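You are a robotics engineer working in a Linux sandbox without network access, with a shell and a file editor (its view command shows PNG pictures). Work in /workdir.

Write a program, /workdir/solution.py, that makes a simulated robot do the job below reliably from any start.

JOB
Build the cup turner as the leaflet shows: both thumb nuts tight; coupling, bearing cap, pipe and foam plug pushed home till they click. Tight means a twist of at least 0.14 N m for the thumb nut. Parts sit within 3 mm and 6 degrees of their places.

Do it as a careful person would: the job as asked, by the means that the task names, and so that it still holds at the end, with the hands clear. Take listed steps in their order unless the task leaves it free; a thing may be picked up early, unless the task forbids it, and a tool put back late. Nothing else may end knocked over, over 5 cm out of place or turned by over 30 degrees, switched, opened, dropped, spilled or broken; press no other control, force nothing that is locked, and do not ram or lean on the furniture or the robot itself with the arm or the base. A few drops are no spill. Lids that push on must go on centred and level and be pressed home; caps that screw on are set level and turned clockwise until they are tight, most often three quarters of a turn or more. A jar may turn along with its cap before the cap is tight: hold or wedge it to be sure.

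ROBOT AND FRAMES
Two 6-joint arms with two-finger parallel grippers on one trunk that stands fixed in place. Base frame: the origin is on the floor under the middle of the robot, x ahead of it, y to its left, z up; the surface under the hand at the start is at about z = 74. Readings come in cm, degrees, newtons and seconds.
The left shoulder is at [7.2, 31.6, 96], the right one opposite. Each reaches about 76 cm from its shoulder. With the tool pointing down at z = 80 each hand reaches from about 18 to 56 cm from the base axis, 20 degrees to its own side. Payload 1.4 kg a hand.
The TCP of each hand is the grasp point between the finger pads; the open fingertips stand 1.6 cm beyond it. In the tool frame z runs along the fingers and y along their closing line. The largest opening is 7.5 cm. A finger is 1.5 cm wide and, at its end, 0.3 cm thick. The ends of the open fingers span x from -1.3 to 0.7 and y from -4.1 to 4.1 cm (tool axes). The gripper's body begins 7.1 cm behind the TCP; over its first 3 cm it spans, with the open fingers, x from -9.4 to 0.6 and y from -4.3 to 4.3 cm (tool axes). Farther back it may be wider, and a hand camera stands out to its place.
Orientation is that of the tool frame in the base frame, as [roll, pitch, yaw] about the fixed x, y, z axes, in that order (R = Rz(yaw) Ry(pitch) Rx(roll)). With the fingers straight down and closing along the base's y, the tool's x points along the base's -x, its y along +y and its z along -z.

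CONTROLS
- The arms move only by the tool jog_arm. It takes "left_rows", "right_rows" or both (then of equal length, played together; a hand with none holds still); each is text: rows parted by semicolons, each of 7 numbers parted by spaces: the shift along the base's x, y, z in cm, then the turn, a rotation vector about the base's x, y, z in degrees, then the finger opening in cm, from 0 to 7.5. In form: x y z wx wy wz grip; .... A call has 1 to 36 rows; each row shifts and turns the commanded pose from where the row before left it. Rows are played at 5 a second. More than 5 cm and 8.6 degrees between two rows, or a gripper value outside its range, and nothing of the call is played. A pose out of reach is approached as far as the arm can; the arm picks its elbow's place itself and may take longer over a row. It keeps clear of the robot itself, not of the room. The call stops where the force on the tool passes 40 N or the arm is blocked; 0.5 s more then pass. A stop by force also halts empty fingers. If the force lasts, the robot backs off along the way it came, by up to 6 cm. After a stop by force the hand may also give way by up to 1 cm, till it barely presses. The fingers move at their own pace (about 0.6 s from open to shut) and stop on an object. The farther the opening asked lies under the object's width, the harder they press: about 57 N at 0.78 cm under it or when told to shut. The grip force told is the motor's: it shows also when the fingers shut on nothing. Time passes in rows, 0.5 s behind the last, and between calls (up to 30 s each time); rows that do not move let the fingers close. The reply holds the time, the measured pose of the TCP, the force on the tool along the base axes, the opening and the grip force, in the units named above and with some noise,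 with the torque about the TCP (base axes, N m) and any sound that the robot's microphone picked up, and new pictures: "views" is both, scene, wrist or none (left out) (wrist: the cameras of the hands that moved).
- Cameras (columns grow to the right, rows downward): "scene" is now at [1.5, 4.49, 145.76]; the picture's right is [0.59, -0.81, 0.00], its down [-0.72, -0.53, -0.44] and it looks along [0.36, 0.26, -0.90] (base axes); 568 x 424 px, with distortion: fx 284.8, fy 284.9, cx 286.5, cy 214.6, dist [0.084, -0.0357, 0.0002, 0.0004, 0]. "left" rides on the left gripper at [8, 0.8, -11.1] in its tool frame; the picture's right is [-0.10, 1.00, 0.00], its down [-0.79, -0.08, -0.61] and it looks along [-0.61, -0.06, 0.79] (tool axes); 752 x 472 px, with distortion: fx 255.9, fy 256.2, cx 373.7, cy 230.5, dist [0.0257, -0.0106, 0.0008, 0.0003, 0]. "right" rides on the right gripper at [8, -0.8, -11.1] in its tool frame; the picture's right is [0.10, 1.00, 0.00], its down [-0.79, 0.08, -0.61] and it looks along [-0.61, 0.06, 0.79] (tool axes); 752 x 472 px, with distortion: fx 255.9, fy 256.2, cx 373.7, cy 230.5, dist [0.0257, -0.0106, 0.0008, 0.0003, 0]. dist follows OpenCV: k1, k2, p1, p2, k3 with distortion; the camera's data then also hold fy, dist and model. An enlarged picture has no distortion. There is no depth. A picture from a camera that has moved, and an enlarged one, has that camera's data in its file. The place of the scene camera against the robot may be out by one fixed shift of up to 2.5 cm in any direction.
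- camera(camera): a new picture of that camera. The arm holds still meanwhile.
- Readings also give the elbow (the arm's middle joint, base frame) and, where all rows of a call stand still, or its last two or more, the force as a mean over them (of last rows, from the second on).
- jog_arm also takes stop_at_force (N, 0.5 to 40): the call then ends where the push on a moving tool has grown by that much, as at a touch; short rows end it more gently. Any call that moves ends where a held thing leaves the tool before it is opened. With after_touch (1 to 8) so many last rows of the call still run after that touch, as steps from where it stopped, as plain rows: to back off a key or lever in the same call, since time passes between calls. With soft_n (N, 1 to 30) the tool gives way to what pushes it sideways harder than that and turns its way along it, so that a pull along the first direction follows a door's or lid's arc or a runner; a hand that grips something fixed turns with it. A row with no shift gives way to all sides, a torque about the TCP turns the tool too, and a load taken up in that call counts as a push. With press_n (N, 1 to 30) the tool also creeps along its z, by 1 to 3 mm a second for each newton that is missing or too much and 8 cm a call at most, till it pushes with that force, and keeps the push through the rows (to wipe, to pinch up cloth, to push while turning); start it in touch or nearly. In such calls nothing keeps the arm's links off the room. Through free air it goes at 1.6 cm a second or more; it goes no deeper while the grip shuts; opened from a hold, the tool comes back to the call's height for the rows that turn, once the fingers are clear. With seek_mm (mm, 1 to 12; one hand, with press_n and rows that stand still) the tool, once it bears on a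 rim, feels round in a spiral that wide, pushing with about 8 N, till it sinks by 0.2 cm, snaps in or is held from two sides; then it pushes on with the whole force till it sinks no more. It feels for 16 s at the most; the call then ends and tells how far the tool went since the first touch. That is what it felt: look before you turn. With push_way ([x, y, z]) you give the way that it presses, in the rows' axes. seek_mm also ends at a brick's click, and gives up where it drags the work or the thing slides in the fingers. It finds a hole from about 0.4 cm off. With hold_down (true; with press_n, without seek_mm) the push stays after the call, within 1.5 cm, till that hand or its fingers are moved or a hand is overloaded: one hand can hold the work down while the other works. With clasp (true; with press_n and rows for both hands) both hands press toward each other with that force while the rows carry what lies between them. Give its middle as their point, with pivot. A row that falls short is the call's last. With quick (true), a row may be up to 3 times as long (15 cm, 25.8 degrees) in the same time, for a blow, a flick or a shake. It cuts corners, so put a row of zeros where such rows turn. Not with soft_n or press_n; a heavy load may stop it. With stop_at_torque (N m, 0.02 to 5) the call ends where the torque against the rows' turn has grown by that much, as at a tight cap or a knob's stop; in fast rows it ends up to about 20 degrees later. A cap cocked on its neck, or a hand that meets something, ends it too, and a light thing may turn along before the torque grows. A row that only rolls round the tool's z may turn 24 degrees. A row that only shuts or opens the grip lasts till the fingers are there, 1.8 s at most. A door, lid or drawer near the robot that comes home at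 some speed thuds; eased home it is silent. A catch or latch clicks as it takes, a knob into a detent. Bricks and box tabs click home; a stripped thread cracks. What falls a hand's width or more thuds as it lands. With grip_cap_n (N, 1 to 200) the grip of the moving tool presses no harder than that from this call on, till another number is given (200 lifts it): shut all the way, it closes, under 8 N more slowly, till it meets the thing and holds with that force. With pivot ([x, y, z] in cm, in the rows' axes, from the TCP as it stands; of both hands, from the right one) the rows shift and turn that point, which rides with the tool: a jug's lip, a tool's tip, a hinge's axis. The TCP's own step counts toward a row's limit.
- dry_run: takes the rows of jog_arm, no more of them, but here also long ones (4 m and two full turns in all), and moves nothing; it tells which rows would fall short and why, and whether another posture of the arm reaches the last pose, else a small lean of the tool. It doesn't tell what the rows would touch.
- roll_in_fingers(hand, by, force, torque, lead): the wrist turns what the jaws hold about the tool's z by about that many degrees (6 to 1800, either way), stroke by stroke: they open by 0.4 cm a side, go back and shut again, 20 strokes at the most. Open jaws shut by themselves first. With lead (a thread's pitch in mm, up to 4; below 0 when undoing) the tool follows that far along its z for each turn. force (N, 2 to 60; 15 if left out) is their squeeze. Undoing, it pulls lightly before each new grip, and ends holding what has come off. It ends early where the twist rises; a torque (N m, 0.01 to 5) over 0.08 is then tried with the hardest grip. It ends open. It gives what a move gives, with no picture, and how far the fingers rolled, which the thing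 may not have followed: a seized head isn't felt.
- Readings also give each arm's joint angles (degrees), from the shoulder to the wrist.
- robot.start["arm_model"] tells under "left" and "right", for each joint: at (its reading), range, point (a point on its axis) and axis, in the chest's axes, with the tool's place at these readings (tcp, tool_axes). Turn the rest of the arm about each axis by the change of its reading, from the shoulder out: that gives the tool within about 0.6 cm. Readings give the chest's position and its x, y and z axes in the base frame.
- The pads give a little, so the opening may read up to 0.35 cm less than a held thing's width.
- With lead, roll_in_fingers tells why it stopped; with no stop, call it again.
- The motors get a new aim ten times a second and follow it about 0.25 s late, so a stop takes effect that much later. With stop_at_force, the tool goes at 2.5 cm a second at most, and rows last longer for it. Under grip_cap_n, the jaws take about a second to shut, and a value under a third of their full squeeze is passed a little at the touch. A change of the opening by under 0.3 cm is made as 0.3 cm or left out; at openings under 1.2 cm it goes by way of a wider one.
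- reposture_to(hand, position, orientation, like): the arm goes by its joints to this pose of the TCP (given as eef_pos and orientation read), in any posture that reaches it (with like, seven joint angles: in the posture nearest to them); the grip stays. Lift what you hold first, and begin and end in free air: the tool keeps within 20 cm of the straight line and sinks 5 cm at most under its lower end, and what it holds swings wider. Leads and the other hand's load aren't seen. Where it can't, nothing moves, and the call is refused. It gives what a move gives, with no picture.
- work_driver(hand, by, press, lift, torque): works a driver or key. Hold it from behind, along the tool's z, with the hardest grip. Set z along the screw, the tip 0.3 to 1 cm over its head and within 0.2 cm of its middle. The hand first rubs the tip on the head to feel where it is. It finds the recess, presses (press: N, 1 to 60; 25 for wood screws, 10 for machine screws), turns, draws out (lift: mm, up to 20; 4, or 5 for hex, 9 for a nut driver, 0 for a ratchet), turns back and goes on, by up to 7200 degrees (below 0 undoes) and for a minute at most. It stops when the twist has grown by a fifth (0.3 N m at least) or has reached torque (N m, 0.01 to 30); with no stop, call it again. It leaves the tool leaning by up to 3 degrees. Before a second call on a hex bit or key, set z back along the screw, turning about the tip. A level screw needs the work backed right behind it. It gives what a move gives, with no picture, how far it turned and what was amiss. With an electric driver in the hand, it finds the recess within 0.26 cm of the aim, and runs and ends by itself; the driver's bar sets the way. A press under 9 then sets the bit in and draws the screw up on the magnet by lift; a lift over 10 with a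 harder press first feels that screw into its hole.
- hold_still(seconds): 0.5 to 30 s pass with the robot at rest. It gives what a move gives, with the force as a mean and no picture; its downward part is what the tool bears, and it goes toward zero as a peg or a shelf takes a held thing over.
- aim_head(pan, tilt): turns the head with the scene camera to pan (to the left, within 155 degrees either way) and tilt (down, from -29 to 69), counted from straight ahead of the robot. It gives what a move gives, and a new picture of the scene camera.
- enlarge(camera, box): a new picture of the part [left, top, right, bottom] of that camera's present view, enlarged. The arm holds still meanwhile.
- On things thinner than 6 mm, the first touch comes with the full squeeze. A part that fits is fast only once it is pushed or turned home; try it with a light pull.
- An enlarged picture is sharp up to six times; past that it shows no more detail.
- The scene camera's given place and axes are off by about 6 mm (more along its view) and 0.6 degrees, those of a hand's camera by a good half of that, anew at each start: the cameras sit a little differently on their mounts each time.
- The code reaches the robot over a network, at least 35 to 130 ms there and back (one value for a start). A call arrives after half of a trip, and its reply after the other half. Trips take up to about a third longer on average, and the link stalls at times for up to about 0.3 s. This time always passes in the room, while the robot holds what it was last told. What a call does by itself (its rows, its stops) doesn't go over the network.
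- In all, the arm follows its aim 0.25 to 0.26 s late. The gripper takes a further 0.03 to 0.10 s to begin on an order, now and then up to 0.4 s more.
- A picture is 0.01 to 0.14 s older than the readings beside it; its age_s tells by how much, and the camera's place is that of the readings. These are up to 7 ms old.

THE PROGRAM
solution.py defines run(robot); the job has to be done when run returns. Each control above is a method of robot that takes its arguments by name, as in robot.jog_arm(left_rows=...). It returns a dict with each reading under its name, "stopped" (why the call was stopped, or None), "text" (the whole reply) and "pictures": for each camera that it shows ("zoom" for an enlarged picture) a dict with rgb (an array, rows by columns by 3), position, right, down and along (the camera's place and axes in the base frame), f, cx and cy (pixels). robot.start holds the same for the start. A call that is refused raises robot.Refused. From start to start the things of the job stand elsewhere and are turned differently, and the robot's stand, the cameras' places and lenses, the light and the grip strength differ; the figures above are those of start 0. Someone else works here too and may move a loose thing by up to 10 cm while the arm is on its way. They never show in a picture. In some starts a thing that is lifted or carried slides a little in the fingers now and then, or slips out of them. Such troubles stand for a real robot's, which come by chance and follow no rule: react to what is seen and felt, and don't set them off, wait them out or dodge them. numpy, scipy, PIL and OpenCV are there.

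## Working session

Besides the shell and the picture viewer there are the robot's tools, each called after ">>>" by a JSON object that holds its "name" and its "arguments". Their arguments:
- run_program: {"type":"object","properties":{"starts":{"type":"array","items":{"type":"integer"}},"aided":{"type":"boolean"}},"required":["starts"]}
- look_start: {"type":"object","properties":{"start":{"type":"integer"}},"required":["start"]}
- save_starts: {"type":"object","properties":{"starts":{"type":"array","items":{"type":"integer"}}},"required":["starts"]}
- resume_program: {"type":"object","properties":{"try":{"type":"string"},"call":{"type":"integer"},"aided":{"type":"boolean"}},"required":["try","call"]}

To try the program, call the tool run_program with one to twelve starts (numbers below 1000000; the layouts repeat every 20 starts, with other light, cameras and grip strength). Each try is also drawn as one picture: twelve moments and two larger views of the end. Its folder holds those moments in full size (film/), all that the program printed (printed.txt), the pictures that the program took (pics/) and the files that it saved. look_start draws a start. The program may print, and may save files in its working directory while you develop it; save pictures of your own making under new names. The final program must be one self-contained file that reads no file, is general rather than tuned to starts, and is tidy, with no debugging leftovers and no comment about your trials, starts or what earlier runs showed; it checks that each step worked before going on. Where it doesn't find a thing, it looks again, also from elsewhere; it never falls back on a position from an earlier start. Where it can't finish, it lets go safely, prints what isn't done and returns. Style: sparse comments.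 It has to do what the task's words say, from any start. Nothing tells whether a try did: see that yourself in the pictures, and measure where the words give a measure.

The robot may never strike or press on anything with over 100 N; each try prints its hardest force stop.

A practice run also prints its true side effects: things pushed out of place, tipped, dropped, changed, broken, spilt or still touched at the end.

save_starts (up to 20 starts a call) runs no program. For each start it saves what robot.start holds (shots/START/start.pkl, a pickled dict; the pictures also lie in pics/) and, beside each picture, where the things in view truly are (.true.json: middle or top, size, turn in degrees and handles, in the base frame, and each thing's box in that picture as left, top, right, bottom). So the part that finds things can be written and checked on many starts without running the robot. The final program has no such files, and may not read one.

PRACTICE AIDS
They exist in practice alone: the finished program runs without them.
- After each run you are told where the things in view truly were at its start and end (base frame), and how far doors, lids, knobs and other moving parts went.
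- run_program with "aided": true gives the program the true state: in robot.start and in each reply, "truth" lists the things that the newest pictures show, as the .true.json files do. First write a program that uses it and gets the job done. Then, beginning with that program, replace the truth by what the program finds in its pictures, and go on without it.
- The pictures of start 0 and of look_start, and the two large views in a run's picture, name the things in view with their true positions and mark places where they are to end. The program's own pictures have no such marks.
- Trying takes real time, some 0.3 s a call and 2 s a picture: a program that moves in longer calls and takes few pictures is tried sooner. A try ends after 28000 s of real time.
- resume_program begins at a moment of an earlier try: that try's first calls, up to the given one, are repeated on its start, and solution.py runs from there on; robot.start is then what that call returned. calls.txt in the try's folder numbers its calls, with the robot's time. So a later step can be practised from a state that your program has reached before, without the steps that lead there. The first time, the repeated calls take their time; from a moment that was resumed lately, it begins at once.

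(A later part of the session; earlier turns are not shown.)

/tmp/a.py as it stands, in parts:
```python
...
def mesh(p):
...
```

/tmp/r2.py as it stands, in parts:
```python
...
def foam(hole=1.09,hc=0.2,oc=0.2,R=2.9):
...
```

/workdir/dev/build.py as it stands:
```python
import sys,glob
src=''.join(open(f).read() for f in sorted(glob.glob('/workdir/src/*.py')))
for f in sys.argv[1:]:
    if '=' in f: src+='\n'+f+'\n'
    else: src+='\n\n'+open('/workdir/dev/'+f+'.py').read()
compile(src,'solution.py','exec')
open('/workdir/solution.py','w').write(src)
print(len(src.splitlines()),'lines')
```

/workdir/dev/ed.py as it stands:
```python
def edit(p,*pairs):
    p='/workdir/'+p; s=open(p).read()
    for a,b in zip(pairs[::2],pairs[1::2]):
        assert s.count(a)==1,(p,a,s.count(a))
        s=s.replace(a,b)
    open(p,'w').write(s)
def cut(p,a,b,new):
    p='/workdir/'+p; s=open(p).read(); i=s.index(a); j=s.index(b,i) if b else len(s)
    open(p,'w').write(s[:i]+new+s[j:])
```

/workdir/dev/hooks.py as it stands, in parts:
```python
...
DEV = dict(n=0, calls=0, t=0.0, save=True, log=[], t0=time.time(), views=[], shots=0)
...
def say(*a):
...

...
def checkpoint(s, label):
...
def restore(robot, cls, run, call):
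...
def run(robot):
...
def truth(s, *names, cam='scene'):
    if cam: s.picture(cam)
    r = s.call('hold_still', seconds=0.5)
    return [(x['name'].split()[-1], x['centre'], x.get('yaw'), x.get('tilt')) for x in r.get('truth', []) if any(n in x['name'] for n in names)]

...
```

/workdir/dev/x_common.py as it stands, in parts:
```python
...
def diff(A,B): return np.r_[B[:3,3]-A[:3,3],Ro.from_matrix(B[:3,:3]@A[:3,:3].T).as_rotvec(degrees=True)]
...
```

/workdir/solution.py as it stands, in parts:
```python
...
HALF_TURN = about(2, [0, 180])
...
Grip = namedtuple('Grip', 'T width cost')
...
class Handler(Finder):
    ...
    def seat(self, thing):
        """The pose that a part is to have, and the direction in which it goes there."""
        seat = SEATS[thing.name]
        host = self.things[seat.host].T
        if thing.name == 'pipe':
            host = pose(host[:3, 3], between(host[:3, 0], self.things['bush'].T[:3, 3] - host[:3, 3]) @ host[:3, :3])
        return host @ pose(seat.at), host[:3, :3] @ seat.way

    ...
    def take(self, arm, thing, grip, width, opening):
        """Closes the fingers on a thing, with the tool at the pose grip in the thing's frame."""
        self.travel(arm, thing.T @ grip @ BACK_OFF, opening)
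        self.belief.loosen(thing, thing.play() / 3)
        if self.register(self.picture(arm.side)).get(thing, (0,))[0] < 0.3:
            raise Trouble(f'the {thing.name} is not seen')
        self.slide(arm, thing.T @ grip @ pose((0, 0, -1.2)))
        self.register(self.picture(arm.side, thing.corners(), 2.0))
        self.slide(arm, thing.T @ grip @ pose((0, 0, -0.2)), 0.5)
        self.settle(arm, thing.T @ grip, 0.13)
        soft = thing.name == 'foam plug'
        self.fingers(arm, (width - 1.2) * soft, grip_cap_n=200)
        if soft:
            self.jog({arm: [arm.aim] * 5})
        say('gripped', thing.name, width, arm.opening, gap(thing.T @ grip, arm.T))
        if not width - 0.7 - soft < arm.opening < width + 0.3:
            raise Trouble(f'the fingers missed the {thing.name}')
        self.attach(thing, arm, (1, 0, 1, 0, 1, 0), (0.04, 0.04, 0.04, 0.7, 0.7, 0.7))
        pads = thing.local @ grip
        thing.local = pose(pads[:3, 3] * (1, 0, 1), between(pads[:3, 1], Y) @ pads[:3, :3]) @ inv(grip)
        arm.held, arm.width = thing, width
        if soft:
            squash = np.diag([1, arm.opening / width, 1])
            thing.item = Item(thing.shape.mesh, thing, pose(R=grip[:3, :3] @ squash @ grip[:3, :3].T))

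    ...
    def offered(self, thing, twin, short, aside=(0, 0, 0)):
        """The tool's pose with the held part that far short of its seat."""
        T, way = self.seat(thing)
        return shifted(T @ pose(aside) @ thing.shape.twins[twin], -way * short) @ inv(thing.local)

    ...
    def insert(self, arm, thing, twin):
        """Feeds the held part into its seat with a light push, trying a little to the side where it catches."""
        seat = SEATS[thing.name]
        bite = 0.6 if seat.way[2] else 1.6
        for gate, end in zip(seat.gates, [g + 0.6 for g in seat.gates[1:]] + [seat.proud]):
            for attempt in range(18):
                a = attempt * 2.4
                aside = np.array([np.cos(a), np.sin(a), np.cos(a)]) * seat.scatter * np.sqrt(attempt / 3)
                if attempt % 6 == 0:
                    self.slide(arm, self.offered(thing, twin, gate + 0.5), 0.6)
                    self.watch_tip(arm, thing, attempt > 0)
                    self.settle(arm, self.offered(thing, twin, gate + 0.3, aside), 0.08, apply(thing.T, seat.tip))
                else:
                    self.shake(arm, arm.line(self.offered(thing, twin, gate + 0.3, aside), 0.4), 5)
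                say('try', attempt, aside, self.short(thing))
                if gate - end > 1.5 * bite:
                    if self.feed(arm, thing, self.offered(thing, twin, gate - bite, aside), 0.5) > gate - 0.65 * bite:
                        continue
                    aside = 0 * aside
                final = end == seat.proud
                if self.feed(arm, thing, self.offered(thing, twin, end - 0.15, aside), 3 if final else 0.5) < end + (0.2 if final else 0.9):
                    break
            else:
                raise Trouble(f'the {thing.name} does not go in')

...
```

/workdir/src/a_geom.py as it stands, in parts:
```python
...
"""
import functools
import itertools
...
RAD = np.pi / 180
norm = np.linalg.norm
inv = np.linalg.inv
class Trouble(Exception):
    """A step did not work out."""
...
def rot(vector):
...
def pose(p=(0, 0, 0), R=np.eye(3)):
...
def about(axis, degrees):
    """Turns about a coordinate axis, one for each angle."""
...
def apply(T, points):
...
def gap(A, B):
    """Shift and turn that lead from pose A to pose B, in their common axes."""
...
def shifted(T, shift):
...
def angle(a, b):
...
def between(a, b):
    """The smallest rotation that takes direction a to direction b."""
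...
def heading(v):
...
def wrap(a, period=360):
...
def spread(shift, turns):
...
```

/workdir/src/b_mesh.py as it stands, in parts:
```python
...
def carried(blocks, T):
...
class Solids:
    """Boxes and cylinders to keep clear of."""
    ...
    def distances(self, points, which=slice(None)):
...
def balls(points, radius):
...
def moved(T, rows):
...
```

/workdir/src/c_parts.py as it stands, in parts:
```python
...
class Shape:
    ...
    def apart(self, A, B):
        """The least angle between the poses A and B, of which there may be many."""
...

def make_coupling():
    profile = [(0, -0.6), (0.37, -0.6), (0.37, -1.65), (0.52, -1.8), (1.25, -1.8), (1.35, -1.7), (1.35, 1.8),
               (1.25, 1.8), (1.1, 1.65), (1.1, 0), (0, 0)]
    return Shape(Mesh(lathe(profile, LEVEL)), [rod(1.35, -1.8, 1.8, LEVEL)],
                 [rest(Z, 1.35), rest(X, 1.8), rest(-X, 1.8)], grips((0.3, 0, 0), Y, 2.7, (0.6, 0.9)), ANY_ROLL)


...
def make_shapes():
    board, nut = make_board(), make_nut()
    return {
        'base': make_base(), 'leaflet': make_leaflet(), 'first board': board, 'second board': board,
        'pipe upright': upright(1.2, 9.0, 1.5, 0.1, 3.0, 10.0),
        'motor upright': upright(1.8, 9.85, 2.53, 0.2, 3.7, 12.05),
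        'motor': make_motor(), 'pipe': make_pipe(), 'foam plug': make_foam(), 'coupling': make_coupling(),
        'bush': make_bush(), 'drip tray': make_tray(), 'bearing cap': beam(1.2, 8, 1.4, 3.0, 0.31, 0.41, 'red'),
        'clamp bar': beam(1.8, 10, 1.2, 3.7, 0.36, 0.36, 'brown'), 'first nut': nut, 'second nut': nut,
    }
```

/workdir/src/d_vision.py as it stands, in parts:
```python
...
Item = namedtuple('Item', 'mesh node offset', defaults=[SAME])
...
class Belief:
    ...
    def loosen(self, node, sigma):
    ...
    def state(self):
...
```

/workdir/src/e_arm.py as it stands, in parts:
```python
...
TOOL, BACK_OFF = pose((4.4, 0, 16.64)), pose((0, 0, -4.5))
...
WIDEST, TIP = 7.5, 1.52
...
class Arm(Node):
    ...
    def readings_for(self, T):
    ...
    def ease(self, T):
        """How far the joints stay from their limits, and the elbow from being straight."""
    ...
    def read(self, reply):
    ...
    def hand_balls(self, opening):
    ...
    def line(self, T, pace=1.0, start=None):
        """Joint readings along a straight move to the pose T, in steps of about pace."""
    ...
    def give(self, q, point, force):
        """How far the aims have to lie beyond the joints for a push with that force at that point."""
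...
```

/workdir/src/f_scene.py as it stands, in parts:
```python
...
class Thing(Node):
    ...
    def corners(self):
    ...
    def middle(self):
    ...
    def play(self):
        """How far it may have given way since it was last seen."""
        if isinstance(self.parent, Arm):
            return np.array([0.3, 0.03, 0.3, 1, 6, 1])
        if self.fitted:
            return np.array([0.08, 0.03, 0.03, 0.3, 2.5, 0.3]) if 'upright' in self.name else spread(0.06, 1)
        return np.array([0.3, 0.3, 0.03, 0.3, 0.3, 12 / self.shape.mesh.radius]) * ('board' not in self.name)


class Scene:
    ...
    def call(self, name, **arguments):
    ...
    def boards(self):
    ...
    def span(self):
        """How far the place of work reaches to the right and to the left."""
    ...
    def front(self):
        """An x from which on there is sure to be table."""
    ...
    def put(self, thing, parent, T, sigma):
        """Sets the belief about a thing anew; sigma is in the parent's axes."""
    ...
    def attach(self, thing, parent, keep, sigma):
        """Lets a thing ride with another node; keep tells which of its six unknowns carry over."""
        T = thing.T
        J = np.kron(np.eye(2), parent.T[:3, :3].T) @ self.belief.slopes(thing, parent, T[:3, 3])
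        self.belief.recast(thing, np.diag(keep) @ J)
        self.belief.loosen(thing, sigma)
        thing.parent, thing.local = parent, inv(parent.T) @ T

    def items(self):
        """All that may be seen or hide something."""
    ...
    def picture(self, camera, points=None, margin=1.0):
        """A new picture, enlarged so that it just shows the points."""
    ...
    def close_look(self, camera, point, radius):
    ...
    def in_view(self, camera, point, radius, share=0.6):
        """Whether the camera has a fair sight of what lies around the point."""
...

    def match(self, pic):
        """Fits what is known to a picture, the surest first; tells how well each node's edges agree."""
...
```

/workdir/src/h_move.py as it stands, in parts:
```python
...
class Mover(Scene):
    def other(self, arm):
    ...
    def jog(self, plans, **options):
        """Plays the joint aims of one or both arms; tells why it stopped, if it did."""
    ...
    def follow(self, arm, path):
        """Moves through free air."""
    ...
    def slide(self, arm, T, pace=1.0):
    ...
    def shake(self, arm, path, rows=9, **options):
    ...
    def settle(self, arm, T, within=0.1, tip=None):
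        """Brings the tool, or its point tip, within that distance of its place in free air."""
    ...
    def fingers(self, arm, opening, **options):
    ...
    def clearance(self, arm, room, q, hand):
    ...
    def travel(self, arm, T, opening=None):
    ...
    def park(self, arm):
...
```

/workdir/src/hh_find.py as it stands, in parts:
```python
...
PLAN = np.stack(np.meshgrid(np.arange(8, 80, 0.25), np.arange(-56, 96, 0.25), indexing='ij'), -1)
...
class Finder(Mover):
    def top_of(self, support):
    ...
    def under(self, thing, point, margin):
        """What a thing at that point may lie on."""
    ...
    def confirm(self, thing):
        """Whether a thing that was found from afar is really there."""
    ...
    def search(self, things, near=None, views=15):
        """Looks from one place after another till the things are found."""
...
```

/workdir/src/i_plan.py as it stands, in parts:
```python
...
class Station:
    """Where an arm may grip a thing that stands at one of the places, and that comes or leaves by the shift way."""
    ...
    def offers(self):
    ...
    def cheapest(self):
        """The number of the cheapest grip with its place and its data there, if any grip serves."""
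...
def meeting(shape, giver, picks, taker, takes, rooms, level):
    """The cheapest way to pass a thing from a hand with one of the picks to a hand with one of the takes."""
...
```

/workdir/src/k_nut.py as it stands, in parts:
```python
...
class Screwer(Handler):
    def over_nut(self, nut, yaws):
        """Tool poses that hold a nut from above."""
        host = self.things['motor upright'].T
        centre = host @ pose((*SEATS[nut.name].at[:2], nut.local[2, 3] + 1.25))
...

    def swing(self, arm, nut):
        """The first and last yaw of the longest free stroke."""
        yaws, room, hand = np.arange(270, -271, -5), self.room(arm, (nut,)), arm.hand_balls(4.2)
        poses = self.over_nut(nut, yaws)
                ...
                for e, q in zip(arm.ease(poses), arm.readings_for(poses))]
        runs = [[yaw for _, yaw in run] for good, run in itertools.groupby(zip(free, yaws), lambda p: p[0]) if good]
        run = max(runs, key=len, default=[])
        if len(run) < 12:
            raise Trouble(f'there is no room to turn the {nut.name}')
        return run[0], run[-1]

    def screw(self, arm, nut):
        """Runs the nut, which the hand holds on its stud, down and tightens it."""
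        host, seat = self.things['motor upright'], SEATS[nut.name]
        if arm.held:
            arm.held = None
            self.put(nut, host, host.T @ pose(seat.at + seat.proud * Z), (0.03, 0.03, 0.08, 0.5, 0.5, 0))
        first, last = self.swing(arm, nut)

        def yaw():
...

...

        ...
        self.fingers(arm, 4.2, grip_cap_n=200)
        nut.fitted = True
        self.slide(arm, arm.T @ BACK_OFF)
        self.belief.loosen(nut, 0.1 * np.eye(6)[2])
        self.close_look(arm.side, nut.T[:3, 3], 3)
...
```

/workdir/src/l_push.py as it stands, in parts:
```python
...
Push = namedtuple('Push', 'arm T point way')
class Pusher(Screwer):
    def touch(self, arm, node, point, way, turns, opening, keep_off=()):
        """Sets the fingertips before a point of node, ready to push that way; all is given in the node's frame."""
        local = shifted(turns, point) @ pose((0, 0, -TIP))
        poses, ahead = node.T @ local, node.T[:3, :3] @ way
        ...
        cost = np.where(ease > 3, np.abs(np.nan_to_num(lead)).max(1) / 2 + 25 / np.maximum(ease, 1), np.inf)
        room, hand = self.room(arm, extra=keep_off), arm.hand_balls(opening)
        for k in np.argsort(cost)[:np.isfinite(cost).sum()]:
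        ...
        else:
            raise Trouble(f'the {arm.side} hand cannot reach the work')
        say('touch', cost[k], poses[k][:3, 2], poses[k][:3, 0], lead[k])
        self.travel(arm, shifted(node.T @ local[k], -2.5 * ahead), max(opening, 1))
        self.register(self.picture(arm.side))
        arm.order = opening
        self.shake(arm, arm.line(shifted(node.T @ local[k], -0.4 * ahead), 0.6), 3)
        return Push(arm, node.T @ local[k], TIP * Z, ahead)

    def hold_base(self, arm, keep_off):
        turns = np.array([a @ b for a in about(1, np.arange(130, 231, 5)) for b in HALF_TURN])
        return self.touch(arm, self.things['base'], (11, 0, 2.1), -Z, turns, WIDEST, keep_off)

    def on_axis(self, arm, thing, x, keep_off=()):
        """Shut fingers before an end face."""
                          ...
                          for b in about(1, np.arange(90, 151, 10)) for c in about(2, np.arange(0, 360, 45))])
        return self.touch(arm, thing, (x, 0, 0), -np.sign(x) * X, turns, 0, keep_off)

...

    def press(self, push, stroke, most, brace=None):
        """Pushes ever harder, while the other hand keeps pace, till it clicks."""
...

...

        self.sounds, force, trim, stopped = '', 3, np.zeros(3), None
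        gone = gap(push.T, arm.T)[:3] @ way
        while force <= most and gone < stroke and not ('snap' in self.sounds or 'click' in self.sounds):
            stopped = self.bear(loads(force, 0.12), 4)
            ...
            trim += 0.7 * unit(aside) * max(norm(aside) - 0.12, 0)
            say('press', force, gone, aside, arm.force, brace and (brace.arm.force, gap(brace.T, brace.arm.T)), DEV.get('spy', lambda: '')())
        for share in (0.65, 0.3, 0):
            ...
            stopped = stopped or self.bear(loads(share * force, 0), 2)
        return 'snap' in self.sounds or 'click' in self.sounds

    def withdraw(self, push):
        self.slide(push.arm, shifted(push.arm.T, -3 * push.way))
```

```bash
cd /workdir && cat > src/j_hand.py <<'EOF'


# ---------------------------------------------------------------- taking and placing

# gates: how far short of its seat a part's tip meets something. proud: how far short it stays under a light push.
# force: the most that a push fit is given.
Seat = namedtuple('Seat', 'host at way gates tip scatter proud force', defaults=[0, 0])
SEATS = {
    'motor upright': Seat('base', (-11.5, 0, 2.1), -Z, [1.5], (0, 0, -1.5), (0.1, 0.1, 0)),
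    'pipe upright': Seat('base', (-0.5, 0, 2.1), -Z, [1.5], (0, 0, -1.5), (0.1, 0.1, 0)),
    'drip tray': Seat('base', (8.49, 0, 2.6), -Z, [0.4], (0, 0, -0.9), (0.12, 0.12, 0)),
    'motor': Seat('motor upright', (0.02, 0, 7.5), -Z, [3.4], (0, 0, 0), (0.12, 0.05, 0)),
    'clamp bar': Seat('motor upright', (0, 0, 10.5), -Z, [2.15], (0, 0, -0.6), (0.1, 0.1, 0)),
    'first nut': Seat('motor upright', (0, 3.7, 11.75), -Z, [0.96], (0, 0, -0.65), (0.1, 0.1, 0), 0.62),
    'second nut': Seat('motor upright', (0, -3.7, 11.75), -Z, [0.96], (0, 0, -0.65), (0.1, 0.1, 0), 0.62),
    'coupling': Seat('motor', (3.35, 0, 0), -X, [1.25], (-1.8, 0, 0), (0, 0.15, 0.15), 0.95, 25),
    'bush': Seat('pipe upright', (0, 0, 7.5), -Z, [2.35], (0, 0, 0), (0.1, 0.02, 0)),
    'bearing cap': Seat('pipe upright', (0, 0, 9.7), -Z, [1.0], (0, 0, -0.7), (0.1, 0.1, 0), 0.7, 28),
    'pipe': Seat('coupling', (10, 0, 0), -X, [8.55, 1.8], (-10, 0, 0), (0, 0.2, 0.2), 1.5, 23),
    'foam plug': Seat('pipe', (8.8, 0, 0), -X, [3.4], (-2.2, 0, 0), (0, 0.2, 0.2), 1.0, 22),
}
Way = namedtuple('Way', 'cost arm pick meeting place opening', defaults=[None] * 5)


class Planner(Finder):
    def __init__(self, robot):
        super().__init__(robot)
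        self.whim = 0
        for shape in {thing.shape for thing in self.things.values()}:
            own, kept = Solids(shape.blocks), []
            for grip in shape.grips:
                hand = self.left.hand_balls(grip.width + 0.8)
                hand[hand[:, 2] < -3, 3] += 0.1
                if own.clearance(moved(grip.T, hand)) > 0.15:
                    kept.append(grip)
            shape.grips = kept

    def seat(self, thing):
        """The pose that a part is to have, and the direction in which it goes there."""
        seat = SEATS[thing.name]
        host = self.things[seat.host].T
        if thing.name == 'pipe':
            host = pose(host[:3, 3], between(host[:3, 0], self.things['bush'].T[:3, 3] - host[:3, 3]) @ host[:3, :3])
        return host @ pose(seat.at), host[:3, :3] @ seat.way

    def way_out(self, thing):
        """The shift that frees a part from where it is."""
        return -self.seat(thing)[1] * (SEATS[thing.name].gates[0] + 2) if thing.fitted else 4 * Z

    def picks(self, arm, thing):
        """The grips with which an arm holds a part or can pick it up."""
        if isinstance(thing.parent, Arm):
            return [Grip(inv(thing.local), arm.width)] * (thing is arm.held)
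        twins, room = thing.shape.twins, self.room(arm, (thing, self.other(arm)))
        station = Station(arm, thing.shape.grips, thing.T @ twins, self.way_out(thing), room, (1.1, 0.5))
        return [grip._replace(T=twins[t] @ grip.T, cost=grip.cost + self.whim * self.belief.random.random())
                for t, grip in station.offers()]

    def target(self, arm, thing, grips):
        (T, way), seat, room = self.seat(thing), SEATS[thing.name], self.room(arm, (thing, self.other(arm)))
        push = 16 * way if seat.force else None
        return Station(arm, grips, T @ thing.shape.twins, -way * (seat.gates[0] + 2), room, (0.45,), push)

    def free_spots(self, thing):
        """Points on the table or a board with room for the thing."""
        size, found = thing.shape.mesh.radius + 1.5, []
        rails = [b for board in self.boards() if board.kit for name, at in board.kit[0].items()
                 for b in carried(self.things[name].shape.blocks, board.T @ board.kit[1] @ pose(at))]
        for support in [self.table] + self.boards():
            spots = np.insert(PLAN[::8, ::8].reshape(-1, 2), 2, self.top_of(support) + 0.5, 1)
            free = Solids(self.clutter((thing, support)) + rails).distances(spots).min(0) > size + 1
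            if support is self.table:
                free &= spots[:, 0] > self.front() + size + 2
            else:
                free &= (np.abs(apply(inv(support.T), spots)) < support.shape.mesh.corners.max(0) - size)[:, :2].all(1)
            found += list(spots[free & (spots[:, 0] > 24)] - 0.5 * Z)
        return found

    def shelf(self, arm, thing, grips):
        """Places where a part may be put down for a new grip; those that both arms reach are the best."""
        def remoteness(spot):
            return sum(max(norm((spot - a.shoulder)[:2]) - 44, 0) for a in self.arms) + abs(spot[0] - 36) / 4

        spots = []
        for spot in sorted(self.free_spots(thing), key=remoteness):
            if len(spots) < 4 and all(norm(spot - other) > 4 for other in spots):
                spots.append(spot)
        yaws = about(2, np.arange(0, 180 if len(thing.shape.twins) == 2 else 1, 30))
        places = [shifted(yaw @ thing.shape.stands[0] @ thing.shape.twins, spot) for spot in spots for yaw in yaws]
        room = self.room(arm, (thing, self.other(arm)))
        return Station(arm, grips, np.reshape(places, (-1, 4, 4)), 4 * Z, room, (0.45,))

    def way(self, thing, picks, outlet, arms):
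        """The cheapest way to bring a part to an outlet with one of the arms, straight or from hand to hand."""
        ways = []
        for arm in arms:
            station = outlet(arm, thing, picks[arm])
            g, t, grip = station.cheapest()
            if g is not None:
                ways.append(Way(grip.cost, arm, picks[arm][g], None, station.places[t], grip.opening))
        if all(way.cost > 18 for way in ways):
            rooms = {arm: self.room(arm, (thing, self.other(arm))) for arm in self.arms}
            for taker, giver in zip(arms, map(self.other, arms)):
                takes = [grip for _, grip in outlet(taker, thing, thing.shape.grips).offers()] if picks[giver] else []
                found = meeting(thing.shape, giver, picks[giver], taker, takes, rooms, self.table.T[2, 3])
                if found.T is not None:
                    ways.append(Way(found.cost + 3, giver, found.given, found))
        say('ways', thing.name, outlet.__name__, [len(p) for p in picks.values()], [(w.cost, w.arm.side, bool(w.meeting)) for w in ways])
        return min(ways, key=lambda way: way.cost, default=None)


class Handler(Planner):
    def leave(self, arm):
        """Backs out of a tight place."""
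        shift, arm.exit = arm.exit, None
        if shift is not None:
            self.slide(arm, shifted(arm.T, shift), 0.8)

    def take(self, arm, thing, grip):
        """Closes the fingers on a thing."""
        self.travel(arm, thing.T @ grip.T @ BACK_OFF, grip.opening)
        self.expect(thing, self.picture(arm.side))
        arm.exit = -4.5 * arm.T[:3, 2]
        self.slide(arm, thing.T @ grip.T @ pose((0, 0, -1.5)))
        point = (thing.T @ grip.T)[:3, 3]
        self.expect(thing, self.picture(arm.side, np.clip(thing.corners(), point - 6, point + 6), 2.0), 0.1)
        self.slide(arm, thing.T @ grip.T @ pose((0, 0, -0.3)), 0.5)
        if thing.name == 'base':
            self.settle(arm, thing.T @ grip.T @ pose((0, 0, -0.6)), 0.13)
            self.feed(arm, thing.T @ grip.T, -3 * Z)
        else:
            self.settle(arm, thing.T @ grip.T, 0.13)
        soft = thing.name == 'foam plug'
        self.fingers(arm, (grip.width - 1.2) * soft, grip_cap_n=200)
        if soft:
            self.jog({arm: [arm.aim] * 5})
        say('gripped', thing.name, grip.width, arm.opening, gap(thing.T @ grip.T, arm.T))
        if not grip.width - 0.7 - soft < arm.opening < grip.width + 0.3:
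            thing.doubtful = True
            raise Trouble(f'the fingers missed the {thing.name}')
        self.attach(thing, arm, (1, 0, 1, 0, 1, 0), (0.04, 0.04, 0.04, 0.7, 0.7, 0.7))
        pads = thing.local @ grip.T
        thing.local = pose(pads[:3, 3] * (1, 0, 1), between(pads[:3, 1], Y) @ pads[:3, :3]) @ inv(grip.T)
        arm.held, arm.width, arm.hold, arm.exit, thing.fitted = thing, grip.width, arm.opening, None, False
        if soft:
            squash = np.diag([1, arm.opening / grip.width, 1])
            thing.item = Item(thing.shape.mesh, thing, pose(R=grip.T[:3, :3] @ squash @ grip.T[:3, :3].T))

    def let_go(self, arm, opening):
        self.shake(arm, arm.q[None], 3)
        self.fingers(arm, opening, grip_cap_n=200)
        thing, arm.held, arm.exit = arm.held, None, -4.5 * arm.T[:3, 2]
        thing.item = Item(thing.shape.mesh, thing)

    def check_hold(self, arm):
        """Looks how the part sits in the fingers, and tells whether it has stayed as it was."""
        thing, before = arm.held, arm.held.local
        if arm.opening < arm.hold - 0.6:
            raise Trouble(f'the {thing.name} has slipped out')
        self.refit(thing, self.picture(arm.side))
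        slip = gap(before, thing.local)
        say('hold', slip, arm.opening - arm.hold)
        return norm(slip[:3]) < 0.5 and norm(slip[3:]) < 8

    def feed(self, arm, T, force):
        path = arm.line(T, max(0.2, norm(gap(arm.T, T)[:3]) / 16))
        lead = arm.give(path[-1], arm.T[:3, 3], force)
        self.shake(arm, path + np.linspace(0, 1, len(path))[:, None] * lead, 4)

    def pick_up(self, arm, thing, grip):
        self.park(self.other(arm))
        shift = self.way_out(thing)
        self.take(arm, thing, grip)
        self.slide(arm, shifted(arm.T, shift), 0.7)

    def hand_over(self, giver, thing, found):
        taker = self.other(giver)
        self.park(taker)
        self.travel(giver, found.T @ found.given.T)
        if self.check_hold(giver):
            self.take(taker, thing, found.taken)
            giver.held, giver.exit = None, -4.5 * giver.T[:3, 2]
            self.fingers(giver, giver.width + 0.8)
            self.leave(giver)
            self.park(giver)

    def put_down(self, arm, thing, T, opening):
        support = self.under(thing, T[:3, 3], 0)[0]
        local = inv(support.T) @ T

        def above(height):
            return shifted(support.T @ local, height * Z) @ inv(thing.local)

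        self.travel(arm, above(4))
        self.check_hold(arm)
        arm.exit = 4 * Z
        self.slide(arm, above(0.8), 0.7)
        self.feed(arm, above(-0.25), -2 * Z)
        T = thing.T
        self.let_go(arm, opening)
        self.put(thing, support, support.T @ shifted(local, (inv(support.T) @ T - local)[:3, 3] * (1, 1, 0)), thing_sigma)
        self.leave(arm)
        self.expect(thing, self.picture(arm.side))

    def locate(self, thing):
        if not self.confirm(thing):
            self.search([thing], thing.middle() if thing.parent else None)
        if not thing.known:
            raise Trouble(f'the {thing.name} is not found')

    def fetch(self, thing, fitters):
        """Brings a part to just before its seat; tells the arm that holds it, and its place and opening there."""
        for _ in range(8):
            self.locate(thing)
            picks = {arm: self.picks(arm, thing) for arm in self.arms}
            straight = self.way(thing, picks, self.target, fitters)
            way = straight or self.way(thing, picks, self.shelf, self.arms)
            if not way:
                break
            if way.arm.held is not thing:
                self.pick_up(way.arm, thing, way.pick)
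            elif way.meeting:
                self.hand_over(way.arm, thing, way.meeting)
            elif not straight:
                self.put_down(way.arm, thing, way.place, way.opening)
            else:
                twin = inv(self.seat(thing)[0]) @ way.place
                self.park(self.other(way.arm))
                self.travel(way.arm, self.offered(thing, twin, SEATS[thing.name].gates[0] + 2))
                if self.check_hold(way.arm):
                    return way.arm, twin, way.opening
        raise Trouble(f'no grip is found for the {thing.name}')

    def short(self, thing):
        """How far the part's tip is from its seat along the way in."""
        (T, way), tip = self.seat(thing), SEATS[thing.name].tip
        return (apply(T, tip) - apply(thing.T, tip)) @ way

    def offered(self, thing, twin, short, aside=(0, 0, 0)):
        """The tool's pose with the held part that far short of its seat."""
        T, way = self.seat(thing)
        return shifted(T @ pose(aside) @ twin, -way * short) @ inv(thing.local)

    def watch_tip(self, arm, thing, all_eyes):
        tip = apply(thing.T, SEATS[thing.name].tip)
        own = self.in_view(arm.side, tip, 1)
        self.close_look(arm.side, tip, 3 if own else 30)
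        if all_eyes or not own:
            for camera in (self.other(arm).side, 'scene'):
                if self.in_view(camera, tip, 2):
                    self.close_look(camera, tip, 5)

    def insert(self, arm, thing, twin):
        """Feeds the held part into its seat with a light push, trying a little to the side where it catches."""
        seat, way = SEATS[thing.name], self.seat(thing)[1]
        bite = 0.6 if seat.way[2] else 1.6

        def advance(short, aside, force):
            self.feed(arm, self.offered(thing, twin, short, aside), force * way)
            say('fed', self.short(thing), arm.force, inv(self.seat(thing)[0])[:3, :3] @ (thing.T - self.seat(thing)[0])[:3, 3])
            return self.short(thing)

        for gate, end in zip(seat.gates, [g + 0.6 for g in seat.gates[1:]] + [seat.proud]):
            final = end == seat.proud
            arm.exit = -way * (seat.gates[0] + 2 - gate)
            for attempt in range(18):
                a = attempt * 2.4
                aside = np.array([np.cos(a), np.sin(a), np.cos(a)]) * seat.scatter * np.sqrt(attempt / 3)
                if attempt % 6 == 0:
                    self.slide(arm, self.offered(thing, twin, gate + 0.5), 0.6)
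                    if attempt:
                        self.check_hold(arm)
                    self.watch_tip(arm, thing, attempt > 0)
                    self.settle(arm, self.offered(thing, twin, gate + 0.3, aside), 0.08, apply(thing.T, seat.tip))
                else:
                    self.shake(arm, arm.line(self.offered(thing, twin, gate + 0.3, aside), 0.4), 5)
                say('try', attempt, aside, self.short(thing))
                if gate - end > 1.5 * bite:
                    if advance(gate - bite, aside, 0.5) > gate - 0.65 * bite:
                        continue
                    aside = 0 * aside
                if advance(end - 0.15, aside, 3 if final else 0.5) < end + (0.2 if final else 0.9):
                    break
            else:
                raise Trouble(f'the {thing.name} does not go in')
        arm.exit = -way * (seat.gates[0] + 2 - seat.proud)

    def release(self, arm, thing, opening, short=0.0):
        """Lets go of a part that is in its seat, or that far short of it, and looks whether it stays there."""
        self.let_go(arm, opening)
        T, way = self.seat(thing)
        self.put(thing, self.things[SEATS[thing.name].host], shifted(T, -short * way), spread(0.1, 1.5))
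        thing.fitted = True
        self.leave(arm)
        self.expect(thing, self.picture(arm.side))
        miss = gap(shifted(self.seat(thing)[0], -short * way), thing.T)
        say(thing.name, 'sits', miss)
        if norm(miss[:3]) > 0.35 + short / 2 or thing.shape.apart(T, thing.T) > 9:
            raise Trouble(f'the {thing.name} does not sit right')
EOF
python - <<'EOF'
exec(open('/workdir/dev/ed.py').read())
edit('src/j_hand.py',"""        T = thing.T
        self.let_go(arm, opening)
        self.put(thing, support, support.T @ shifted(local, (inv(support.T) @ T - local)[:3, 3] * (1, 1, 0)), thing_sigma)
""","""        self.let_go(arm, opening)
        self.put(thing, support, support.T @ local, (0.3, 0.3, 0.04, 0.5, 0.5, 3))
""")
edit('src/f_scene.py','''    def match(self, pic):''','''    def refit(self, thing, pic, play=0.25):
        """Corrects the belief by a picture, with ever more play for one thing; tells its agreement and its points."""
        before, best = self.belief.state(), None
        for share in (play, 1.3, 4):
            self.belief.restore(before)
            self.belief.loosen(thing, share * thing.play())
            score, count = (self.match if best else self.register)(pic).get(thing, (0, 0))
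            if not best or score > best[0] + 0.1 and count > 0.6 * best[1]:
                best = score, count, self.belief.state()
            say('      refit', share, score, count) if share > 1 else None
            if best[0] > 0.5 or best[1] == 0:
                break
        self.belief.restore(best[2])
        return best[:2]

    def expect(self, thing, pic, play=0.25):
        """Forgets a thing that should show in the picture and does not."""
        score, count = self.refit(thing, pic, play)
        if count > 15 and score < 0.3 and not isinstance(thing.parent, Arm):
            thing.known = thing.fitted = False
            raise Trouble(f'the {thing.name} is not where it was')

    def match(self, pic):''',
"""            return np.array([0.08, 0.03, 0.03, 0.3, 2.5, 0.3]) if 'upright' in self.name else spread(0.06, 1)
""","""            return np.array([0.08, 0.03, 0.05, 0.3, 2.5, 0.3]) if 'upright' in self.name else spread(0.1, 1.5)
""")
edit('src/k_nut.py','''        runs = [[yaw for''','''        runs = [[yaw for''',
'''        run = max(runs, key=len, default=[])
        if len(run) < 12:
            raise Trouble(f'there is no room to turn the {nut.name}')
        return run[0], run[-1]
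''','''        run = max(runs, key=len, default=[0])
        return run[0], run[-1]

    def regrip(self, nut):
        """Sets the open hand that can turn it the farthest round a nut on its stud."""
        arm = max(self.arms, key=lambda a: -np.diff(self.swing(a, nut)))
        first, last = self.swing(arm, nut)
        if first - last < 55:
            raise Trouble(f'there is no room to turn the {nut.name}')
        self.park(self.other(arm))
        self.travel(arm, self.over_nut(nut, first) @ BACK_OFF, 4.2)
        self.expect(nut, self.picture(arm.side))
        arm.exit = 4.5 * Z
        self.slide(arm, self.over_nut(nut, first) @ pose((0, 0, -1.2)))
        self.close_look(arm.side, nut.T[:3, 3], 3)
        self.settle(arm, self.over_nut(nut, first), 0.1)
        return arm
''',
"self.room(arm, (nut,)), arm.hand_balls(4.2)","self.room(arm, (nut, self.other(arm))), arm.hand_balls(4.2)",
'''    def screw(self, arm, nut):
        """Runs the nut, which the hand holds on its stud, down and tightens it."""
        host, seat = self.things['motor upright'], SEATS[nut.name]
        if arm.held:
            arm.held = None
            self.put(nut, host, host.T @ pose(seat.at + seat.proud * Z), (0.03, 0.03, 0.08, 0.5, 0.5, 0))
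        first, last = self.swing(arm, nut)
''','''    def start_nut(self, arm, nut, opening):
        """Leaves a held nut on its stud; tells the arm if its hand can go on to turn it from where it is."""
        host, seat = self.things['motor upright'], SEATS[nut.name]
        askew = angle(arm.T[:3, 2], -Z) > 8 or norm(nut.local[:2, 3]) > 0.3
        if askew:
            self.release(arm, nut, opening, seat.proud)
        arm.held, arm.exit, nut.fitted = None, None if askew else 4.5 * Z, True
        self.put(nut, host, host.T @ pose(seat.at + seat.proud * Z), (0.03, 0.03, 0.08, 0.5, 0.5, 0))
        if not askew and -np.diff(self.swing(arm, nut)) > 120:
            return arm
        self.fingers(arm, opening)
        self.leave(arm)

    def screw(self, arm, nut):
        """Runs a nut that stands on its stud down, and tightens it."""
        arm, seat = arm or self.regrip(nut), SEATS[nut.name]
        first, last = self.swing(arm, nut)
''',
"""        nut.fitted = True
        self.slide(arm, arm.T @ BACK_OFF)
""","""        self.leave(arm)
""")
edit('src/l_push.py',"""        arm.order = opening
        self.shake(""","""        arm.order, arm.exit = opening, -3 * ahead
        self.shake(""",
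"""    def touch(self, arm, node, point, way, turns, opening, keep_off=()):
        \"\"\"Sets the fingertips before a point of node, ready to push that way; all is given in the node's frame.\"\"\"
""","""    def stance(self, arm, node, point, way, turns, opening):
        \"\"\"The cost and pose of fingertips that push that way at a point; all is in the node's frame.\"\"\"
""",
"room, hand = self.room(arm, extra=keep_off), arm.hand_balls(opening)","room, hand = self.room(arm), arm.hand_balls(opening)",
"""                break
        else:
            raise Trouble(f'the {arm.side} hand cannot reach the work')
        say('touch', cost[k], poses[k][:3, 2], poses[k][:3, 0], lead[k])
        self.travel(arm, shifted(node.T @ local[k], -2.5 * ahead), max(opening, 1))
""","""                return cost[k], local[k]
        raise Trouble(f'the {arm.side} hand cannot reach the work')

    def touch(self, arm, node, point, way, turns, opening):
        \"\"\"Sets the fingertips before a point of node, ready to push.\"\"\"
        (cost, local), ahead = self.stance(arm, node, point, way, turns, opening), node.T[:3, :3] @ way
        say('touch', cost, (node.T @ local)[:3, 2], (node.T @ local)[:3, 0])
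        self.travel(arm, shifted(node.T @ local, -2.5 * ahead), max(opening, 1))
""",
"shifted(node.T @ local[k], -0.4 * ahead)","shifted(node.T @ local, -0.4 * ahead)","Push(arm, node.T @ local[k], TIP","Push(arm, node.T @ local, TIP",
"def hold_base(self, arm, keep_off):","def hold_base(self, arm):","WIDEST, keep_off)","WIDEST)","thing, x, keep_off=()):","thing, x):","turns, 0, keep_off)","turns, 0)",
"self.sounds, force, trim, stopped = '', 3, np.zeros(3), None","force, trim, stopped = 3, np.zeros(3), None",
"gone < stroke and not ('snap' in self.sounds or 'click' in self.sounds):","gone < stroke and not self.clicked():",
"        return 'snap' in self.sounds or 'click' in self.sounds\n","",
"    def press(self, push,","""    def clicked(self):
        return 'snap' in self.sounds or 'click' in self.sounds

    def press(self, push,""",
", DEV.get('spy', lambda: '')())",")")
cut('src/l_push.py','    def withdraw',None,'''    def brace(self, arm, thing):
        """Sets the other hand so that the work stays put under this arm's push."""
        if SEATS[thing.name].way[2]:
            return None
        if arm is self.right:
            return self.on_axis(self.left, self.things['motor'], -1.3)
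        return self.hold_base(self.right)

    def press_held(self, arm, thing, twin, opening):
        seat, brace = SEATS[thing.name], self.brace(arm, thing)
        for attempt in range(3):
            if self.clicked():
                break
            if attempt:
                self.check_hold(arm)
                self.watch_tip(arm, thing, True)
            push = Push(arm, self.offered(thing, twin, seat.proud), thing.local[:3, 3], self.seat(thing)[1])
            self.press(push, seat.proud + 1.2, seat.force + 2 * attempt, brace)
        self.leave(self.other(arm))
        if not self.clicked():
            raise Trouble(f'the {thing.name} does not click')
        self.release(arm, thing, opening)

    def press_foam(self, foam):
        """Pushes the plug, which sits on the pipe, home with the fingertips."""
        seat = SEATS[foam.name]
        if not self.clicked():
            self.park(self.left)
            push = self.on_axis(self.right, foam, 2.8)
            self.press(push, 3.5, seat.force, self.brace(self.right, foam))
            for arm in self.arms[::-1]:
                self.leave(arm)
        if not self.clicked():
            raise Trouble('the foam plug does not click')
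        self.put(foam, foam.parent, self.seat(foam)[0], spread(0.1, 1.5))
''')
EOF
cat > src/m_job.py <<'EOF'


# ---------------------------------------------------------------- the job

# The base is lifted by the rib between its middle slot and its recess.
RIB = [Grip(pose((1.52, 0, 1.74 + TIP), rot(90 * Z) @ rot(180 * Y)) @ flip, 2.76, 0, 3.7) for flip in HALF_TURN]
WEIGHT = 4  # of the base, in N


class Builder(Pusher):
    def awkward(self, T):
        """How badly poses of the base suit the arms: it is best across the robot, with the motor's end on the left."""
        yaw = wrap(np.arctan2(T[..., 1, 0], T[..., 0, 0]) / RAD + 90)
        return np.abs(yaw) / 8 + ((T[..., 0, 3] - 36) / 6) ** 2 + ((T[..., 1, 3] - 16) / 14) ** 2

    def base_moves(self):
        """Ways to carry the base to a better place, the best first: the arm, its grip and the poses on the way."""
        base, (low, high) = self.things['base'], self.span()
        now, clutter = base.T, Solids(self.clutter((base,)))
        spots = [(x, y, now[2, 3]) for x in np.arange(27, 50, 1.5) for y in np.arange(low + 38, high - 38, 0.75)]
        places = shifted(np.repeat(about(2, np.r_[-120:-60:5, -60:240:15])[:, None], len(spots), 1), spots).reshape(-1, 4, 4)
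        cost = self.awkward(places)
        outline = balls([(x, y, 1) for x in np.linspace(-15, 15, 21) for y in np.linspace(-6, 6, 9)], 0)
        found = 0
        for T in places[np.argsort(cost)[:(cost < self.awkward(now) - 1).sum()]]:
            rows = moved(T, outline)
            if rows[:, 0].min() < self.front() - 2 or T[0, 3] < self.front() + 7 or clutter.clearance(rows, 1.5) < 1:
                continue
            step = gap(now, T)
            for height, angle_ in itertools.product((3, 5, 8), (step[5], step[5] - 360 * np.sign(step[5]))):
                shares = np.linspace(0, 1, int(abs(angle_) / 4.5 + norm(step[:3])) + 2)
                level = [shifted(pose(now[:3, 3], rot(k * angle_ * Z) @ rot(heading(now[:3, 0]) * Z)), k * step[:3]) for k in shares]
                poses = np.array([shifted(level[0], h * Z) for h in np.arange(0.3, height, 0.4)]
                                 + [shifted(P, height * Z) for P in level]
                                 + [shifted(T, h * Z) for h in np.arange(height, -0.3, -0.4)])
                for arm, grip in itertools.product(self.arms, RIB):
                    tools = poses @ grip.T
                    q, room = arm.readings_for(tools), self.room(arm, (base, self.other(arm)))
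                    if (min(arm.ease(tools).min(), arm.ease(tools[[0, -1]] @ BACK_OFF).min()) > 5
                            and np.abs(np.diff(q, axis=0)).max() < 20
                            and all(clutter.clearance(moved(shifted(P, (height - 1.5) * Z), outline)) > 0.7 for P in level)
                            and all(self.clearance(arm, room, p, arm.hand_balls(3.7)) > 0.8 for p in q[::3])):
                        return arm, grip, poses

    def place_base(self):
        """Turns and shifts the base, if need be, till both hands can work on it."""
        base = self.things['base']
        for _ in range(4):
            move = self.awkward(base.T) > 3.2 and self.base_moves()
            say('base', base.T[:2, 3], heading(base.T[:3, 0]), self.awkward(base.T), move and (move[0].side, move[2][-1][:2, 3], heading(move[2][-1][:3, 0])))
            if not move:
                return
            arm, grip, poses = move
            poses = inv(base.T) @ poses
            self.park(self.other(arm))
            self.take(arm, base, grip)
            tools = arm.T @ inv(grip.T) @ poses @ grip.T
            start = pose(base.T[:3, 3], rot(heading(base.T[:3, 0]) * Z))
            tools = start @ poses @ grip.T
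            q, lifted = arm.readings_for(tools), np.clip(poses[:, 2, 3] * 2, 0, 1)[:, None]
            self.follow(arm, q + lifted * arm.give(q, tools[:, :3, 3], WEIGHT * Z))
            self.let_go(arm, grip.opening)
            T = start @ poses[-1]
            self.put(base, self.table, pose((*base.T[:2, 3], self.table.T[2, 3]), T[:3, :3]), (0.5, 0.5, 0.03, 0.2, 0.2, 3))
            self.leave(arm)
            self.expect(base, self.picture(arm.side))

    def fit(self, thing):
        """Does one step of the leaflet, going on from wherever the part is."""
        seat, arm = SEATS[thing.name], None
        self.locate(self.things['base'])
        self.sounds = ''
        if not (thing.fitted and ('nut' in thing.name or thing.name == 'foam plug')):
            arm, twin, opening = self.fetch(thing, [self.right] if thing.name == 'pipe' else self.arms)
            self.insert(arm, thing, twin)
            if 'nut' in thing.name:
                arm = self.start_nut(arm, thing, opening)
            elif seat.force and thing.name != 'foam plug':
                self.press_held(arm, thing, twin, opening)
            else:
                self.release(arm, thing, opening, seat.proud * (not self.clicked()))
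        if 'nut' in thing.name:
            self.screw(arm, thing)
        elif thing.name == 'foam plug':
            self.press_foam(thing)

    def recover(self):
        """Frees the hands after a mishap."""
        self.call('hold_still', seconds=1)
        for arm in self.arms:
            thing = arm.held
            if thing and arm.opening < arm.hold - 0.6:
                self.put(thing, self.table, thing.T, spread(0, 0))
                arm.held, thing.known, thing.item = None, False, Item(thing.shape.mesh, thing)
            if not arm.held and arm.order < arm.opening - 0.3:
                self.fingers(arm, arm.opening + 1, grip_cap_n=200)
        for arm in sorted(self.arms, key=lambda a: a.held is not None):
            with contextlib.suppress(Trouble):
                self.leave(arm)

    def attempt(self, step, *arguments):
        for self.whim in range(6):
            try:
                return step(*arguments)
            except Trouble as trouble:
                say('TROUBLE', trouble)
                reason = trouble
                self.recover()
        raise reason

    def build(self):
        self.attempt(self.survey)
        self.attempt(self.place_base)
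        for name in SEATS:
            checkpoint(self, name)
            self.attempt(self.fit, self.things[name])
            self.done.append(name)
EOF
sed -i 's/^import functools/import contextlib\nimport functools/' src/a_geom.py; python dev/build.py hooks t6
```

```text
2593 lines
```

```bash
cd /workdir; ls; wc -l src/*.py dev/*.py; ls -d /workdir/*/ | head -30
```

```text
dev
pics
runs
shots
solution.py
src
start0
   103 src/a_geom.py
   164 src/b_mesh.py
   182 src/c_parts.py
   329 src/d_vision.py
   198 src/e_arm.py
   205 src/f_scene.py
   133 src/h_move.py
   359 src/hh_find.py
   117 src/i_plan.py
   298 src/j_hand.py
   104 src/k_nut.py
   118 src/l_push.py
   117 src/m_job.py
     8 dev/build.py
    34 dev/col.py
    15 dev/d0.py
    21 dev/d1.py
    37 dev/d2.py
    15 dev/d3.py
    41 dev/dims0.py
    14 dev/draw.py
    23 dev/dry.py
    26 dev/e1.py
    25 dev/e2.py
    30 dev/e3.py
    37 dev/e4.py
     9 dev/ed.py
    21 dev/fr.py
     9 dev/fr2.py
    15 dev/fr3.py
   156 dev/hooks.py
     5 dev/lib.py
    15 dev/mont.py
     8 dev/off.py
    81 dev/old_geom.py
   111 dev/old_mesh.py
   259 dev/old_vision.py
     9 dev/plot.py
    21 dev/replay.py
    10 dev/sp.py
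    13 dev/sv.py
    36 dev/t1.py
    24 dev/t2.py
    21 dev/t3.py
    36 dev/t4.py
    32 dev/t5.py
     6 dev/t6.py
     7 dev/t7.py
    94 dev/vb.py
    81 dev/x_common.py
  3832 total
/workdir/dev/
/workdir/pics/
/workdir/runs/
/workdir/shots/
/workdir/src/
/workdir/start0/
```

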